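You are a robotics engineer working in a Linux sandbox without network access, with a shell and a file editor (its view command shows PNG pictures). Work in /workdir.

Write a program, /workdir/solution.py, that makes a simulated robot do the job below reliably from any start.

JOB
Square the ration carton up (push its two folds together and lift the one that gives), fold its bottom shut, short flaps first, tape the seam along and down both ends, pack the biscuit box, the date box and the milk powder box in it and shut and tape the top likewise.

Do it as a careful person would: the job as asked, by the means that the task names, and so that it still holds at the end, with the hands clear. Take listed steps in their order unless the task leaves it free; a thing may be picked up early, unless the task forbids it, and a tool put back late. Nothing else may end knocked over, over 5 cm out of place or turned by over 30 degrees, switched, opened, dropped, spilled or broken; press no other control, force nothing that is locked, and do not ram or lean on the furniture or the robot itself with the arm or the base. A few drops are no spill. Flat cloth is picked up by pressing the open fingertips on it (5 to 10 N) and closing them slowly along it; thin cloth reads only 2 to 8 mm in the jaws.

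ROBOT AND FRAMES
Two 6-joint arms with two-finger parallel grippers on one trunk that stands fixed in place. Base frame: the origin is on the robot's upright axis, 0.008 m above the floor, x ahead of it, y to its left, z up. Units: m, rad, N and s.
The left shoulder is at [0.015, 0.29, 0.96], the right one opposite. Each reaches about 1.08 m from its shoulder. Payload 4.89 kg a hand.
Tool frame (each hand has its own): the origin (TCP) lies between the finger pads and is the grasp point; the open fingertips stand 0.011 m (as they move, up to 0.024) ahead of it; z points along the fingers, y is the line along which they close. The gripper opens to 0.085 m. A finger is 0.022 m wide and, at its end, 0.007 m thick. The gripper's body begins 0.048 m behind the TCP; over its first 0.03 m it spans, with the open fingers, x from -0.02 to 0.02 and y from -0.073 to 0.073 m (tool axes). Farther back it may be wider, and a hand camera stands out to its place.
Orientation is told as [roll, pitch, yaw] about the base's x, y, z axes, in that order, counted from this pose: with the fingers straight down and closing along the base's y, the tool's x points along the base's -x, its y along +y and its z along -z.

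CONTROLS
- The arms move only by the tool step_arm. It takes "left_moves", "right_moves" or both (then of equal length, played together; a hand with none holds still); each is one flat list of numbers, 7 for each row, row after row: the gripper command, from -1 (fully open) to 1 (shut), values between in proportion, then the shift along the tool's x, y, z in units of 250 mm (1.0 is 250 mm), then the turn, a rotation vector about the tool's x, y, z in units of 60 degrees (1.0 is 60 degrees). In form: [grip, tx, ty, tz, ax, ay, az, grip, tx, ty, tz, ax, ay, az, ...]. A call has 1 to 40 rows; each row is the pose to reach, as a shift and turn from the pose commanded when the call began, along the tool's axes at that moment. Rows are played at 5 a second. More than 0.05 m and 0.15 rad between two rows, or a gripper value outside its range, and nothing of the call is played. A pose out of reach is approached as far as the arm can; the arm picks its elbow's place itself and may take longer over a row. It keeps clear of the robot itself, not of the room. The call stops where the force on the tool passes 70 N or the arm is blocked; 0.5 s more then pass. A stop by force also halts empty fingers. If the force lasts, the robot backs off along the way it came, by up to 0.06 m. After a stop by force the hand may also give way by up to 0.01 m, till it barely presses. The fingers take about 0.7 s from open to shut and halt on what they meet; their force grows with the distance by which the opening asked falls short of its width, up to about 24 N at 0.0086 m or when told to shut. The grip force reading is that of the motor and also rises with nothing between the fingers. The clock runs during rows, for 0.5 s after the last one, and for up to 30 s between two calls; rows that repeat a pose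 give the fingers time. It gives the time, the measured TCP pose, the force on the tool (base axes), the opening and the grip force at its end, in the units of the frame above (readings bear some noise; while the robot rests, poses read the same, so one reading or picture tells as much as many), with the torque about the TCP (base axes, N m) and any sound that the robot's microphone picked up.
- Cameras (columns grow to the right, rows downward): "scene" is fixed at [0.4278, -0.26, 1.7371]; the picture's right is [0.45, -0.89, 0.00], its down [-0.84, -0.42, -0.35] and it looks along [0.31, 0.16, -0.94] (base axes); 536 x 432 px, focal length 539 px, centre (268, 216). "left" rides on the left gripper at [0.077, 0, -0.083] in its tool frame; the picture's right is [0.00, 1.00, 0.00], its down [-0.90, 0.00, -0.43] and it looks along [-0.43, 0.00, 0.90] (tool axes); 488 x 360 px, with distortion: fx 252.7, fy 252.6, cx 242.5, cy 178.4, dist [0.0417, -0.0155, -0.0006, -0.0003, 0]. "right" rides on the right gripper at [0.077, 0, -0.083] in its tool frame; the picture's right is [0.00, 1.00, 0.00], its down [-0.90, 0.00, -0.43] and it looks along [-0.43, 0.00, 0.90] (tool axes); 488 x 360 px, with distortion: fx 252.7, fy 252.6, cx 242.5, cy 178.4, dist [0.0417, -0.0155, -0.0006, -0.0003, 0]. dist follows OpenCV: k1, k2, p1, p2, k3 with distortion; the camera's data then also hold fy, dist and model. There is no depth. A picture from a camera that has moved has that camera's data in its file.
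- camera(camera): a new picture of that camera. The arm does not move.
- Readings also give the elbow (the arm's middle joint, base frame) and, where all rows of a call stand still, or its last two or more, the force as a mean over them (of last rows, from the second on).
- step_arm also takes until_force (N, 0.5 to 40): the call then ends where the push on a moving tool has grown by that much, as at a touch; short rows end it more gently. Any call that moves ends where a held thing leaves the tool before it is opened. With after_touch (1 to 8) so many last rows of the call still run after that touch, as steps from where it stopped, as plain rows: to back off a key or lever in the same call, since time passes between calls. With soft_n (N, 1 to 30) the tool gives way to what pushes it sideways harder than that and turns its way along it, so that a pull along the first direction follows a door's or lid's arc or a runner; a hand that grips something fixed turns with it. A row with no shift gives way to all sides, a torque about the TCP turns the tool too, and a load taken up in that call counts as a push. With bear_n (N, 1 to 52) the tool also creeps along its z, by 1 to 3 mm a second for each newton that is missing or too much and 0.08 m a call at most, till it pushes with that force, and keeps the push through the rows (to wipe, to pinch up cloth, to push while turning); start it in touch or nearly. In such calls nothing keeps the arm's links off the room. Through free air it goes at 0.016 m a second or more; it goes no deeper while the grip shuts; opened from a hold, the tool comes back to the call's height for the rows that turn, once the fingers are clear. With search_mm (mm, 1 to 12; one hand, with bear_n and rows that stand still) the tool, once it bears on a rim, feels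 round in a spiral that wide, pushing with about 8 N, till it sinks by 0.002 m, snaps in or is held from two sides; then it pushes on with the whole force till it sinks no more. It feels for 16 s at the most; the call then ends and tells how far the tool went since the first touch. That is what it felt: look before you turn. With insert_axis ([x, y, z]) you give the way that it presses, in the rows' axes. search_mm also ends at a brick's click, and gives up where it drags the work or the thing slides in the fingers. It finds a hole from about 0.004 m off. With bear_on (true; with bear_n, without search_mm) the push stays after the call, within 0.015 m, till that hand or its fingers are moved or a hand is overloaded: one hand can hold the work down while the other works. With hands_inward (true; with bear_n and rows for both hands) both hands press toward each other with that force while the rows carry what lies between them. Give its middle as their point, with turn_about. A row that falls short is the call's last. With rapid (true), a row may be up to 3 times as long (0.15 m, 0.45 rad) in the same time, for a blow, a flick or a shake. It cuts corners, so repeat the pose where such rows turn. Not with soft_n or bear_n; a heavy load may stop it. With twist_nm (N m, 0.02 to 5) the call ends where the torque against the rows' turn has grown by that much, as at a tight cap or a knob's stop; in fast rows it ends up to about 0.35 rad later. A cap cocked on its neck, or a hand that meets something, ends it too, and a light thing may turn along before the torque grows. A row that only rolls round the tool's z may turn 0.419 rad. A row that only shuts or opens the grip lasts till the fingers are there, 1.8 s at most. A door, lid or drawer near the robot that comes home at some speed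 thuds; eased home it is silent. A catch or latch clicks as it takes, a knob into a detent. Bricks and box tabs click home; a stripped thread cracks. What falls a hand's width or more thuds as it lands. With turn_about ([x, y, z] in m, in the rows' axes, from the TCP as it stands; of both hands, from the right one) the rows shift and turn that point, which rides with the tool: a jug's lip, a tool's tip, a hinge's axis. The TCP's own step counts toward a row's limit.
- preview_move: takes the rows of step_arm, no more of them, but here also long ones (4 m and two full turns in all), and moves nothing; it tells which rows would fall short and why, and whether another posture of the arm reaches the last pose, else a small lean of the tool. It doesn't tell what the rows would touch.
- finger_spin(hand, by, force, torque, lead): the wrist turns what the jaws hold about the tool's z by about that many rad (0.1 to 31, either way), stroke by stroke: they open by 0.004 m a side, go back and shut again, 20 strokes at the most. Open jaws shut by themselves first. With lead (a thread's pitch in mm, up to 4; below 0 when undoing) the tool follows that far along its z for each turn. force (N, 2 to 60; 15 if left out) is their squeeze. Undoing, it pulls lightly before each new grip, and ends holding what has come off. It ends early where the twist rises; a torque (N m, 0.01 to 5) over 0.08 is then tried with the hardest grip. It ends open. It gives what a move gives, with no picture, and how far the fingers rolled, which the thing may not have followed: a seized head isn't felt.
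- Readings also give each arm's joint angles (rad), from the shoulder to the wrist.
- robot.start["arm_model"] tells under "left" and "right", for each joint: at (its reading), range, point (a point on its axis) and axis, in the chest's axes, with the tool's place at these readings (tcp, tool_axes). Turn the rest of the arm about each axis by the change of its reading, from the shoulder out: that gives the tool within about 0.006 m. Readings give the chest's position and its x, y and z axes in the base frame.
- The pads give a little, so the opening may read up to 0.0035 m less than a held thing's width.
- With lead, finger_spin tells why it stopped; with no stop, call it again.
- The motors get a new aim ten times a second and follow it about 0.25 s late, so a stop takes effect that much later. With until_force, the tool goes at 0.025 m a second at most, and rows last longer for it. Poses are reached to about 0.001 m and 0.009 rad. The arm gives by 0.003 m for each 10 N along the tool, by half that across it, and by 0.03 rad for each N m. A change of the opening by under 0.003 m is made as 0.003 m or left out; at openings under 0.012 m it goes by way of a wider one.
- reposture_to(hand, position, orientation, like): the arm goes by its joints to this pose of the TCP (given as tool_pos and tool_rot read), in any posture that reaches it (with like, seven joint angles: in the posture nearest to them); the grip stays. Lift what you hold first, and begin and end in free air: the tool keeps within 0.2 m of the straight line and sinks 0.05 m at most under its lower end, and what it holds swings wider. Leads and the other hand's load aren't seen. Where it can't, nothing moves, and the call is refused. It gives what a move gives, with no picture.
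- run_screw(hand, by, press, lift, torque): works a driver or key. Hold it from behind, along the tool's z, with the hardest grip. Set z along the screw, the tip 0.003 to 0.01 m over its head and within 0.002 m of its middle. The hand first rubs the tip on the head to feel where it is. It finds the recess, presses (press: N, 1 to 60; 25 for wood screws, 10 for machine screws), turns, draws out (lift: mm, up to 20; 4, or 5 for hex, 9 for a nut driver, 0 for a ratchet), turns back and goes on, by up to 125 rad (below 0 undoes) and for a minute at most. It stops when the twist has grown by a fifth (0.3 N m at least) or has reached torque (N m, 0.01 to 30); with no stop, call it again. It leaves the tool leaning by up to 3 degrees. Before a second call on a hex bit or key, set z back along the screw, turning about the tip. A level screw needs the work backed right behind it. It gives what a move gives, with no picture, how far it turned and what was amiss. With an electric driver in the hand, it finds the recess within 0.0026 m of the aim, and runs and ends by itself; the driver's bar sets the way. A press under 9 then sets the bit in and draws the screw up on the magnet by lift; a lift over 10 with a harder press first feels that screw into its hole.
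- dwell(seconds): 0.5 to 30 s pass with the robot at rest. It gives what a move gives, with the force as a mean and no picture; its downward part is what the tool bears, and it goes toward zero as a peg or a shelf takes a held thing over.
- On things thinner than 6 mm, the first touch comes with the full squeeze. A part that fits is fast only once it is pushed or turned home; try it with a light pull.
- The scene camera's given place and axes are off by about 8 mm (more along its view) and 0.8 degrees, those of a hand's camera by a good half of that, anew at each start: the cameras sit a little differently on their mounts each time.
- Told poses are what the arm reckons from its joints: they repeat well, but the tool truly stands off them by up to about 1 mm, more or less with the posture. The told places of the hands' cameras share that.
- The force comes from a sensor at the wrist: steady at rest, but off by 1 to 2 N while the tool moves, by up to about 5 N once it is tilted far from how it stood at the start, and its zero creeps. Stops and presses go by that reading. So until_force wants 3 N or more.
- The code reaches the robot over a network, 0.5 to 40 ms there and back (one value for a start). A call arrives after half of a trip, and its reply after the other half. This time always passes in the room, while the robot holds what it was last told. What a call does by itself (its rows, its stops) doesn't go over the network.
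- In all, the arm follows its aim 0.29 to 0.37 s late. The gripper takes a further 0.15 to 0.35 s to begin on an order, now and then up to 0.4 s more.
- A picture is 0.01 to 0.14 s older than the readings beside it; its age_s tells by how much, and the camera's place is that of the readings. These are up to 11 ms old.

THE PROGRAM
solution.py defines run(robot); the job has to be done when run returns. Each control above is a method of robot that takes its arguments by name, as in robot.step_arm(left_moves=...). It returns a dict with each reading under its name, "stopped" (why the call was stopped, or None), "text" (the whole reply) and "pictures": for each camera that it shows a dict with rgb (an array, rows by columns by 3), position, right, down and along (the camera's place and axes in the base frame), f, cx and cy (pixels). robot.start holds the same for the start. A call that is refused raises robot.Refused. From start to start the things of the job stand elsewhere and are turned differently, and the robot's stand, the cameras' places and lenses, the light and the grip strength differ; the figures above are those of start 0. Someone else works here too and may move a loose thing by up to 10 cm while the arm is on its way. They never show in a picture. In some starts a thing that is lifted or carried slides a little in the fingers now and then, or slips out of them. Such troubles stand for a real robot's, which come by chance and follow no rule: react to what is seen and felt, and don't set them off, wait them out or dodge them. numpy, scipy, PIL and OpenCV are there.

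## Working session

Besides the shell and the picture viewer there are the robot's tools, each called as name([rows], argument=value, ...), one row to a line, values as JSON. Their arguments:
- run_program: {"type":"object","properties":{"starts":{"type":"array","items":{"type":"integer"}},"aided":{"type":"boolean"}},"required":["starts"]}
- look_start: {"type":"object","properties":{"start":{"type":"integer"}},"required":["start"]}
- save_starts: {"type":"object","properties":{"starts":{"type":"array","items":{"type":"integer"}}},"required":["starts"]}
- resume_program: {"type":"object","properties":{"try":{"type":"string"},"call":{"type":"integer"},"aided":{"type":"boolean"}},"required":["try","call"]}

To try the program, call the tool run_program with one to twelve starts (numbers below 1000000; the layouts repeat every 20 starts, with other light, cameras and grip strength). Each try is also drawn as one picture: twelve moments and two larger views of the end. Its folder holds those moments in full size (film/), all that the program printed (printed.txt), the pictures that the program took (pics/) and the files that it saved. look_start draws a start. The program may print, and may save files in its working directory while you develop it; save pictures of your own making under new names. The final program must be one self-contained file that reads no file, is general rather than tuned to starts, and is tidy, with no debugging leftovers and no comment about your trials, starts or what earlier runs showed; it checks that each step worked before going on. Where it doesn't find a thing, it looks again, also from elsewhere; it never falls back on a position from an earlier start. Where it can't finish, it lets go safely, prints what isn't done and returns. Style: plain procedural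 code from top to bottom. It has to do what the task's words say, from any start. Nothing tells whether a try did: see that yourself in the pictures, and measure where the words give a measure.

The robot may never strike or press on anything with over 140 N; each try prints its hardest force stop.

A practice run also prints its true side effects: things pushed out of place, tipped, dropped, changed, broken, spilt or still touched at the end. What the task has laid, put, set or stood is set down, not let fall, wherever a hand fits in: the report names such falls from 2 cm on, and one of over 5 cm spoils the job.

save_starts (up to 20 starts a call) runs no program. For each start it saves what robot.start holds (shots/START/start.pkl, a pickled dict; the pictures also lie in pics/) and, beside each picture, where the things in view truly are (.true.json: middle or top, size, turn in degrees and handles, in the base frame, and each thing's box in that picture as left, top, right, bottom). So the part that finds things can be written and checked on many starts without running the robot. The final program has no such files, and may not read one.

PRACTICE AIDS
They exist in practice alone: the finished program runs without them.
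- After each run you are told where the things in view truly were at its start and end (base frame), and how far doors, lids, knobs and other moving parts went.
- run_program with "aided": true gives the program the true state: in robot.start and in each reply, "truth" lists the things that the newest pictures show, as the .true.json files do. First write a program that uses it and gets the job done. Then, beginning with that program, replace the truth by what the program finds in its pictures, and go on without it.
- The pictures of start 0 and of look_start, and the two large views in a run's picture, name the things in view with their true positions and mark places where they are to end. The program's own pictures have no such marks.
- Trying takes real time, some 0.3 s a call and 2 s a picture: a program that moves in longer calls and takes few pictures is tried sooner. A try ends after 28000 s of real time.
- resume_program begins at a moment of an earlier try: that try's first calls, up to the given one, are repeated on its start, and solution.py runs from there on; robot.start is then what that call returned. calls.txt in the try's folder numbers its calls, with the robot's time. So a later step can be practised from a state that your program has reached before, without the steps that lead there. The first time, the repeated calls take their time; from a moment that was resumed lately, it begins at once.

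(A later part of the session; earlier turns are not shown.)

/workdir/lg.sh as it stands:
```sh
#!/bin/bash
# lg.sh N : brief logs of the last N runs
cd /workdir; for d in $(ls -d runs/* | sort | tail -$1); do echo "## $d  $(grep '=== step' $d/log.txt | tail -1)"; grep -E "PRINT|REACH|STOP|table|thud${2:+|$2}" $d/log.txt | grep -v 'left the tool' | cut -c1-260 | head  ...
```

run_program(starts=[0,5,11,13], aided=true)

```text
start 0: the program crashed; ended at 0 s after 0 calls; force stops 0; side effects: none; picture: runs/041_start0/film.png
truly, at the start (base frame, m): ration carton middle [0.697, -0.189, 0.734], turned -49.0 degrees; biscuit box middle [0.494, 0.052, 0.75], turned -106.0 degrees; ration carton inside top [0.663, -0.219, 0.82], turned -49.0 degrees; date box middle [0.733, 0.071, 0.748], turned -52.0 degrees; milk powder box middle [0.613, 0.162, 0.752], turned -49.0 degrees; ration carton back bottom flap middle [0.738, -0.379, 0.744], turned to 0.0 degrees (shut 90.0, open 0.0); ration carton front bottom flap middle [0.626, -0.251, 0.734], turned to 0.0 degrees (shut 90.0, open 0.0); ration carton left bottom flap middle [0.606, -0.222, 0.741], turned to 0.0 degrees (shut 90.0, open 0.0); ration carton back wall middle [0.808, -0.317, 0.744], turned to 178.0 degrees (shut 90.0, open 0.0); ration carton left wall middle [0.674, -0.163, 0.741], turned to 2.0 degrees (shut 90.0, open 0.0); ration carton left top flap middle [0.741, -0.104, 0.741], turned to 0.0 degrees (shut 90.0, open 0.0); ration carton front top flap middle [0.767, -0.127, 0.734], turned to 0.0 degrees (shut 90.0, open 0.0); ration carton back top flap middle [0.879, -0.255, 0.744], turned to 0.0 degrees (shut 90.0, open 0.0)
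truly, at the end (base frame, m): ration carton middle [0.697, -0.189, 0.734], turned -49.0 degrees; biscuit box middle [0.494, 0.052, 0.75], turned -106.0 degrees; ration carton inside top [0.663, -0.219, 0.82], turned -49.0 degrees; date box middle [0.733, 0.071, 0.748], turned -52.0 degrees; milk powder box middle [0.613, 0.162, 0.752], turned -49.0 degrees; ration carton back bottom flap middle [0.738, -0.379, 0.744], turned to 0.0 degrees (shut 90.0, open 0.0); ration carton front bottom flap middle [0.626, -0.251, 0.734], turned to 0.0 degrees (shut 90.0, open 0.0); ration carton left bottom flap middle [0.606, -0.222, 0.741], turned to 0.0 degrees (shut 90.0, open 0.0); ration carton back wall middle [0.808, -0.317, 0.744], turned to 178.0 degrees (shut 90.0, open 0.0); ration carton left wall middle [0.674, -0.163, 0.741], turned to 2.0 degrees (shut 90.0, open 0.0); ration carton left top flap middle [0.741, -0.104, 0.741], turned to 0.0 degrees (shut 90.0, open 0.0); ration carton front top flap middle [0.767, -0.127, 0.734], turned to 0.0 degrees (shut 90.0, open 0.0); ration carton back top flap middle [0.879, -0.255, 0.744], turned to 0.0 degrees (shut 90.0, open 0.0)
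truly, parts that move: ration carton back bottom flap turns from 90 (shut) to 0 (open) degrees: 0 at the start, 0 to 0 on the way, 0 at the end; ration carton front bottom flap turns from 90 (shut) to 0 (open) degrees: 0 at the start, 0 to 0 on the way, 0 at the end; ration carton left bottom flap turns from 90 (shut) to 0 (open) degrees: 0 at the start, 0 to 0 on the way, 0 at the end; ration carton back wall turns from 90 (shut) to 0 (open) degrees: 178 at the start, 178 to 178 on the way, 178 at the end; ration carton left wall turns from 90 (shut) to 0 (open) degrees: 2 at the start, 2 to 2 on the way, 2 at the end; ration carton left top flap turns from 90 (shut) to 0 (open) degrees: 0 at the start, 0 to 0 on the way, 0 at the end; ration carton front top flap turns from 90 (shut) to 0 (open) degrees: 0 at the start, 0 to 0 on the way, 0 at the end; ration carton back top flap turns from 90 (shut) to 0 (open) degrees: 0 at the start, 0 to 0 on the way, 0 at the end
Traceback (most recent call last):
  File "solution.py", line 1232, in run
    attempt(*steps[0][1:])
    ~~~~~~~^^^^^^^^^^^^^^^
  File "solution.py", line 1320, in attempt
    log('=== step', i, step.__name__, 't=%.0f' % S['reply']['time_s'])
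    ~~~^^^^^^^^^^^^^^^^^^^^^^^^^^^^^^^^^^^^^^^^^^^^^^^^^^^^^^^^^^^^^^^
  File "solution.py", line 1246, in log
    print('%4d' % D['n'], *a, file=LOG); LOG.flush()
    ~~~~~^^^^^^^^^^^^^^^^^^^^^^^^^^^^^^
TypeError: print() got an unexpected keyword argument 'file'

start 5: the program crashed; ended at 0 s after 0 calls; force stops 0; side effects: none; picture: runs/041_start5/film.png
truly, at the start (base frame, m): ration carton middle [0.48, -0.117, 0.732], turned -88.0 degrees; biscuit box middle [0.435, 0.238, 0.748], turned -172.0 degrees; ration carton inside top [0.435, -0.119, 0.819], turned -88.0 degrees; date box middle [0.376, 0.088, 0.746], turned 76.0 degrees; milk powder box middle [0.591, 0.187, 0.75], turned 45.0 degrees; ration carton back top flap middle [0.581, -0.283, 0.742], turned to 0.0 degrees (shut 90.0, open 0.0); ration carton back wall middle [0.487, -0.287, 0.742], turned to 178.0 degrees (shut 90.0, open 0.0); leaflet middle [0.812, -0.056, 0.863], turned -85.0 degrees; ration carton front top flap middle [0.573, -0.113, 0.732], turned to 0.0 degrees (shut 90.0, open 0.0); red tape gun middle [0.548, -0.479, 0.759], turned 16.0 degrees; ration carton left top flap middle [0.568, -0.079, 0.739], turned to 0.0 degrees (shut 90.0, open 0.0); ration carton left wall middle [0.478, -0.082, 0.739], turned to 2.0 degrees (shut 90.0, open 0.0); ration carton back bottom flap middle [0.393, -0.291, 0.742], turned to 0.0 degrees (shut 90.0, open 0.0); ration carton front bottom flap middle [0.386, -0.121, 0.732], turned to 0.0 degrees (shut 90.0, open 0.0); ration carton left bottom flap middle [0.388, -0.086, 0.739], turned to 0.0 degrees (shut 90.0, open 0.0)
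truly, at the end (base frame, m): ration carton middle [0.48, -0.117, 0.732], turned -88.0 degrees; biscuit box middle [0.435, 0.238, 0.748], turned -172.0 degrees; ration carton inside top [0.435, -0.119, 0.819], turned -88.0 degrees; date box middle [0.376, 0.088, 0.746], turned 76.0 degrees; milk powder box middle [0.591, 0.187, 0.75], turned 45.0 degrees; ration carton back top flap middle [0.581, -0.283, 0.742], turned to 0.0 degrees (shut 90.0, open 0.0); ration carton back wall middle [0.487, -0.287, 0.742], turned to 178.0 degrees (shut 90.0, open 0.0); leaflet middle [0.812, -0.056, 0.863], turned -85.0 degrees; ration carton front top flap middle [0.573, -0.113, 0.732], turned to 0.0 degrees (shut 90.0, open 0.0); red tape gun middle [0.548, -0.479, 0.759], turned 16.0 degrees; ration carton left top flap middle [0.568, -0.079, 0.739], turned to 0.0 degrees (shut 90.0, open 0.0); ration carton left wall middle [0.478, -0.082, 0.739], turned to 2.0 degrees (shut 90.0, open 0.0); ration carton back bottom flap middle [0.393, -0.291, 0.742], turned to 0.0 degrees (shut 90.0, open 0.0); ration carton front bottom flap middle [0.386, -0.121, 0.732], turned to 0.0 degrees (shut 90.0, open 0.0); ration carton left bottom flap middle [0.388, -0.086, 0.739], turned to 0.0 degrees (shut 90.0, open 0.0)
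truly, parts that move: ration carton back top flap turns from 90 (shut) to 0 (open) degrees: 0 at the start, 0 to 0 on the way, 0 at the end; ration carton back wall turns from 90 (shut) to 0 (open) degrees: 178 at the start, 178 to 178 on the way, 178 at the end; ration carton front top flap turns from 90 (shut) to 0 (open) degrees: 0 at the start, 0 to 0 on the way, 0 at the end; ration carton left top flap turns from 90 (shut) to 0 (open) degrees: 0 at the start, 0 to 0 on the way, 0 at the end; ration carton left wall turns from 90 (shut) to 0 (open) degrees: 2 at the start, 2 to 2 on the way, 2 at the end; ration carton back bottom flap turns from 90 (shut) to 0 (open) degrees: 0 at the start, 0 to 0 on the way, 0 at the end; ration carton front bottom flap turns from 90 (shut) to 0 (open) degrees: 0 at the start, 0 to 0 on the way, 0 at the end; ration carton left bottom flap turns from 90 (shut) to 0 (open) degrees: 0 at the start, 0 to 0 on the way, 0 at the end
Traceback (most recent call last):
  File "solution.py", line 1232, in run
    attempt(*steps[0][1:])
    ~~~~~~~^^^^^^^^^^^^^^^
  File "solution.py", line 1320, in attempt
    log('=== step', i, step.__name__, 't=%.0f' % S['reply']['time_s'])
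    ~~~^^^^^^^^^^^^^^^^^^^^^^^^^^^^^^^^^^^^^^^^^^^^^^^^^^^^^^^^^^^^^^^
  File "solution.py", line 1246, in log
    print('%4d' % D['n'], *a, file=LOG); LOG.flush()
    ~~~~~^^^^^^^^^^^^^^^^^^^^^^^^^^^^^^
TypeError: print() got an unexpected keyword argument 'file'

start 11: the program crashed; ended at 0 s after 0 calls; force stops 0; side effects: none; picture: runs/041_start11/film.png
truly, at the start (base frame, m): biscuit box middle [0.819, 0.042, 0.753], turned -12.0 degrees; ration carton inside top [0.713, -0.16, 0.824], turned -118.0 degrees; date box middle [0.824, 0.218, 0.751], turned 150.0 degrees; milk powder box middle [0.936, -0.039, 0.755], turned 27.0 degrees; red tape gun middle [0.532, -0.514, 0.764], turned -35.0 degrees; ration carton back wall middle [0.671, -0.331, 0.747], turned to 178.0 degrees (shut 90.0, open 0.0); ration carton right bottom flap middle [0.576, -0.319, 0.74], turned to -0.0 degrees (shut 90.0, open 0.0); ration carton back bottom flap middle [0.589, -0.286, 0.747], turned to 0.0 degrees (shut 90.0, open 0.0); ration carton back top flap middle [0.754, -0.375, 0.747], turned to 0.0 degrees (shut 90.0, open 0.0); ration carton left bottom flap middle [0.69, -0.107, 0.744], turned to 0.0 degrees (shut 90.0, open 0.0); ration carton front bottom flap middle [0.67, -0.136, 0.737], turned to 0.0 degrees (shut 90.0, open 0.0); leaflet middle [0.948, -0.451, 0.868], turned -124.0 degrees; ration carton front top flap middle [0.835, -0.226, 0.737], turned to 0.0 degrees (shut 90.0, open 0.0); ration carton left wall middle [0.769, -0.15, 0.744], turned to 2.0 degrees (shut 90.0, open 0.0)
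truly, at the end (base frame, m): biscuit box middle [0.819, 0.042, 0.753], turned -12.0 degrees; ration carton inside top [0.713, -0.16, 0.824], turned -118.0 degrees; date box middle [0.824, 0.218, 0.751], turned 150.0 degrees; milk powder box middle [0.936, -0.039, 0.755], turned 27.0 degrees; red tape gun middle [0.532, -0.514, 0.764], turned -35.0 degrees; ration carton back wall middle [0.671, -0.331, 0.747], turned to 178.0 degrees (shut 90.0, open 0.0); ration carton right bottom flap middle [0.576, -0.319, 0.74], turned to -0.0 degrees (shut 90.0, open 0.0); ration carton back bottom flap middle [0.589, -0.286, 0.747], turned to 0.0 degrees (shut 90.0, open 0.0); ration carton back top flap middle [0.754, -0.375, 0.747], turned to 0.0 degrees (shut 90.0, open 0.0); ration carton left bottom flap middle [0.69, -0.107, 0.744], turned to 0.0 degrees (shut 90.0, open 0.0); ration carton front bottom flap middle [0.67, -0.136, 0.737], turned to 0.0 degrees (shut 90.0, open 0.0); leaflet middle [0.948, -0.451, 0.868], turned -124.0 degrees; ration carton front top flap middle [0.835, -0.226, 0.737], turned to 0.0 degrees (shut 90.0, open 0.0); ration carton left wall middle [0.769, -0.15, 0.744], turned to 2.0 degrees (shut 90.0, open 0.0)
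truly, parts that move: ration carton back wall turns from 90 (shut) to 0 (open) degrees: 178 at the start, 178 to 178 on the way, 178 at the end; ration carton right bottom flap turns from 90 (shut) to 0 (open) degrees: -0 at the start, -0 to -0 on the way, -0 at the end; ration carton back bottom flap turns from 90 (shut) to 0 (open) degrees: 0 at the start, 0 to 0 on the way, 0 at the end; ration carton back top flap turns from 90 (shut) to 0 (open) degrees: 0 at the start, 0 to 0 on the way, 0 at the end; ration carton left bottom flap turns from 90 (shut) to 0 (open) degrees: 0 at the start, 0 to 0 on the way, 0 at the end; ration carton front bottom flap turns from 90 (shut) to 0 (open) degrees: 0 at the start, 0 to 0 on the way, 0 at the end; ration carton front top flap turns from 90 (shut) to 0 (open) degrees: 0 at the start, 0 to 0 on the way, 0 at the end; ration carton left wall turns from 90 (shut) to 0 (open) degrees: 2 at the start, 2 to 2 on the way, 2 at the end
Traceback (most recent call last):
  File "solution.py", line 1232, in run
    attempt(*steps[0][1:])
    ~~~~~~~^^^^^^^^^^^^^^^
  File "solution.py", line 1320, in attempt
    log('=== step', i, step.__name__, 't=%.0f' % S['reply']['time_s'])
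    ~~~^^^^^^^^^^^^^^^^^^^^^^^^^^^^^^^^^^^^^^^^^^^^^^^^^^^^^^^^^^^^^^^
  File "solution.py", line 1246, in log
    print('%4d' % D['n'], *a, file=LOG); LOG.flush()
    ~~~~~^^^^^^^^^^^^^^^^^^^^^^^^^^^^^^
TypeError: print() got an unexpected keyword argument 'file'

start 13: the program crashed; ended at 0 s after 0 calls; force stops 0; side effects: none; picture: runs/041_start13/film.png
truly, at the start (base frame, m): ration carton middle [0.42, -0.162, 0.733], turned -102.0 degrees; biscuit box middle [0.428, 0.173, 0.75], turned -135.0 degrees; ration carton inside top [0.377, -0.152, 0.82], turned -102.0 degrees; date box middle [0.458, 0.03, 0.748], turned 146.0 degrees; milk powder box middle [0.609, 0.201, 0.752], turned 28.0 degrees; ration carton back top flap middle [0.476, -0.347, 0.743], turned to 0.0 degrees (shut 90.0, open 0.0); leaflet middle [0.72, -0.188, 0.864], turned -85.0 degrees; ration carton back wall middle [0.384, -0.328, 0.743], turned to 178.0 degrees (shut 90.0, open 0.0); ration carton front top flap middle [0.512, -0.181, 0.733], turned to 0.0 degrees (shut 90.0, open 0.0); ration carton left top flap middle [0.515, -0.146, 0.74], turned to 0.0 degrees (shut 90.0, open 0.0); ration carton left wall middle [0.427, -0.127, 0.74], turned to 2.0 degrees (shut 90.0, open 0.0); ration carton back bottom flap middle [0.293, -0.308, 0.743], turned to 0.0 degrees (shut 90.0, open 0.0); ration carton front bottom flap middle [0.328, -0.142, 0.733], turned to 0.0 degrees (shut 90.0, open 0.0); ration carton left bottom flap middle [0.34, -0.108, 0.74], turned to 0.0 degrees (shut 90.0, open 0.0); red tape gun middle [0.41, -0.661, 0.761], turned 21.0 degrees
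truly, at the end (base frame, m): ration carton middle [0.42, -0.162, 0.733], turned -102.0 degrees; biscuit box middle [0.428, 0.173, 0.75], turned -135.0 degrees; ration carton inside top [0.377, -0.152, 0.82], turned -102.0 degrees; date box middle [0.458, 0.03, 0.748], turned 146.0 degrees; milk powder box middle [0.609, 0.201, 0.752], turned 28.0 degrees; ration carton back top flap middle [0.476, -0.347, 0.743], turned to 0.0 degrees (shut 90.0, open 0.0); leaflet middle [0.72, -0.188, 0.864], turned -85.0 degrees; ration carton back wall middle [0.384, -0.328, 0.743], turned to 178.0 degrees (shut 90.0, open 0.0); ration carton front top flap middle [0.512, -0.181, 0.733], turned to 0.0 degrees (shut 90.0, open 0.0); ration carton left top flap middle [0.515, -0.146, 0.74], turned to 0.0 degrees (shut 90.0, open 0.0); ration carton left wall middle [0.427, -0.127, 0.74], turned to 2.0 degrees (shut 90.0, open 0.0); ration carton back bottom flap middle [0.293, -0.308, 0.743], turned to 0.0 degrees (shut 90.0, open 0.0); ration carton front bottom flap middle [0.328, -0.142, 0.733], turned to 0.0 degrees (shut 90.0, open 0.0); ration carton left bottom flap middle [0.34, -0.108, 0.74], turned to 0.0 degrees (shut 90.0, open 0.0); red tape gun middle [0.41, -0.661, 0.761], turned 21.0 degrees
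truly, parts that move: ration carton back top flap turns from 90 (shut) to 0 (open) degrees: 0 at the start, 0 to 0 on the way, 0 at the end; ration carton back wall turns from 90 (shut) to 0 (open) degrees: 178 at the start, 178 to 178 on the way, 178 at the end; ration carton front top flap turns from 90 (shut) to 0 (open) degrees: 0 at the start, 0 to 0 on the way, 0 at the end; ration carton left top flap turns from 90 (shut) to 0 (open) degrees: 0 at the start, 0 to 0 on the way, 0 at the end; ration carton left wall turns from 90 (shut) to 0 (open) degrees: 2 at the start, 2 to 2 on the way, 2 at the end; ration carton back bottom flap turns from 90 (shut) to 0 (open) degrees: 0 at the start, 0 to 0 on the way, 0 at the end; ration carton front bottom flap turns from 90 (shut) to 0 (open) degrees: 0 at the start, 0 to 0 on the way, 0 at the end; ration carton left bottom flap turns from 90 (shut) to 0 (open) degrees: 0 at the start, 0 to 0 on the way, 0 at the end
Traceback (most recent call last):
  File "solution.py", line 1232, in run
    attempt(*steps[0][1:])
    ~~~~~~~^^^^^^^^^^^^^^^
  File "solution.py", line 1320, in attempt
    log('=== step', i, step.__name__, 't=%.0f' % S['reply']['time_s'])
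    ~~~^^^^^^^^^^^^^^^^^^^^^^^^^^^^^^^^^^^^^^^^^^^^^^^^^^^^^^^^^^^^^^^
  File "solution.py", line 1246, in log
    print('%4d' % D['n'], *a, file=LOG); LOG.flush()
    ~~~~~^^^^^^^^^^^^^^^^^^^^^^^^^^^^^^
TypeError: print() got an unexpected keyword argument 'file'
```

```bash
cd /workdir; ./lg.sh 4 'taped' 14
```

```text
## runs/041_start0  
## runs/041_start11  
## runs/041_start13  
## runs/041_start5  
```

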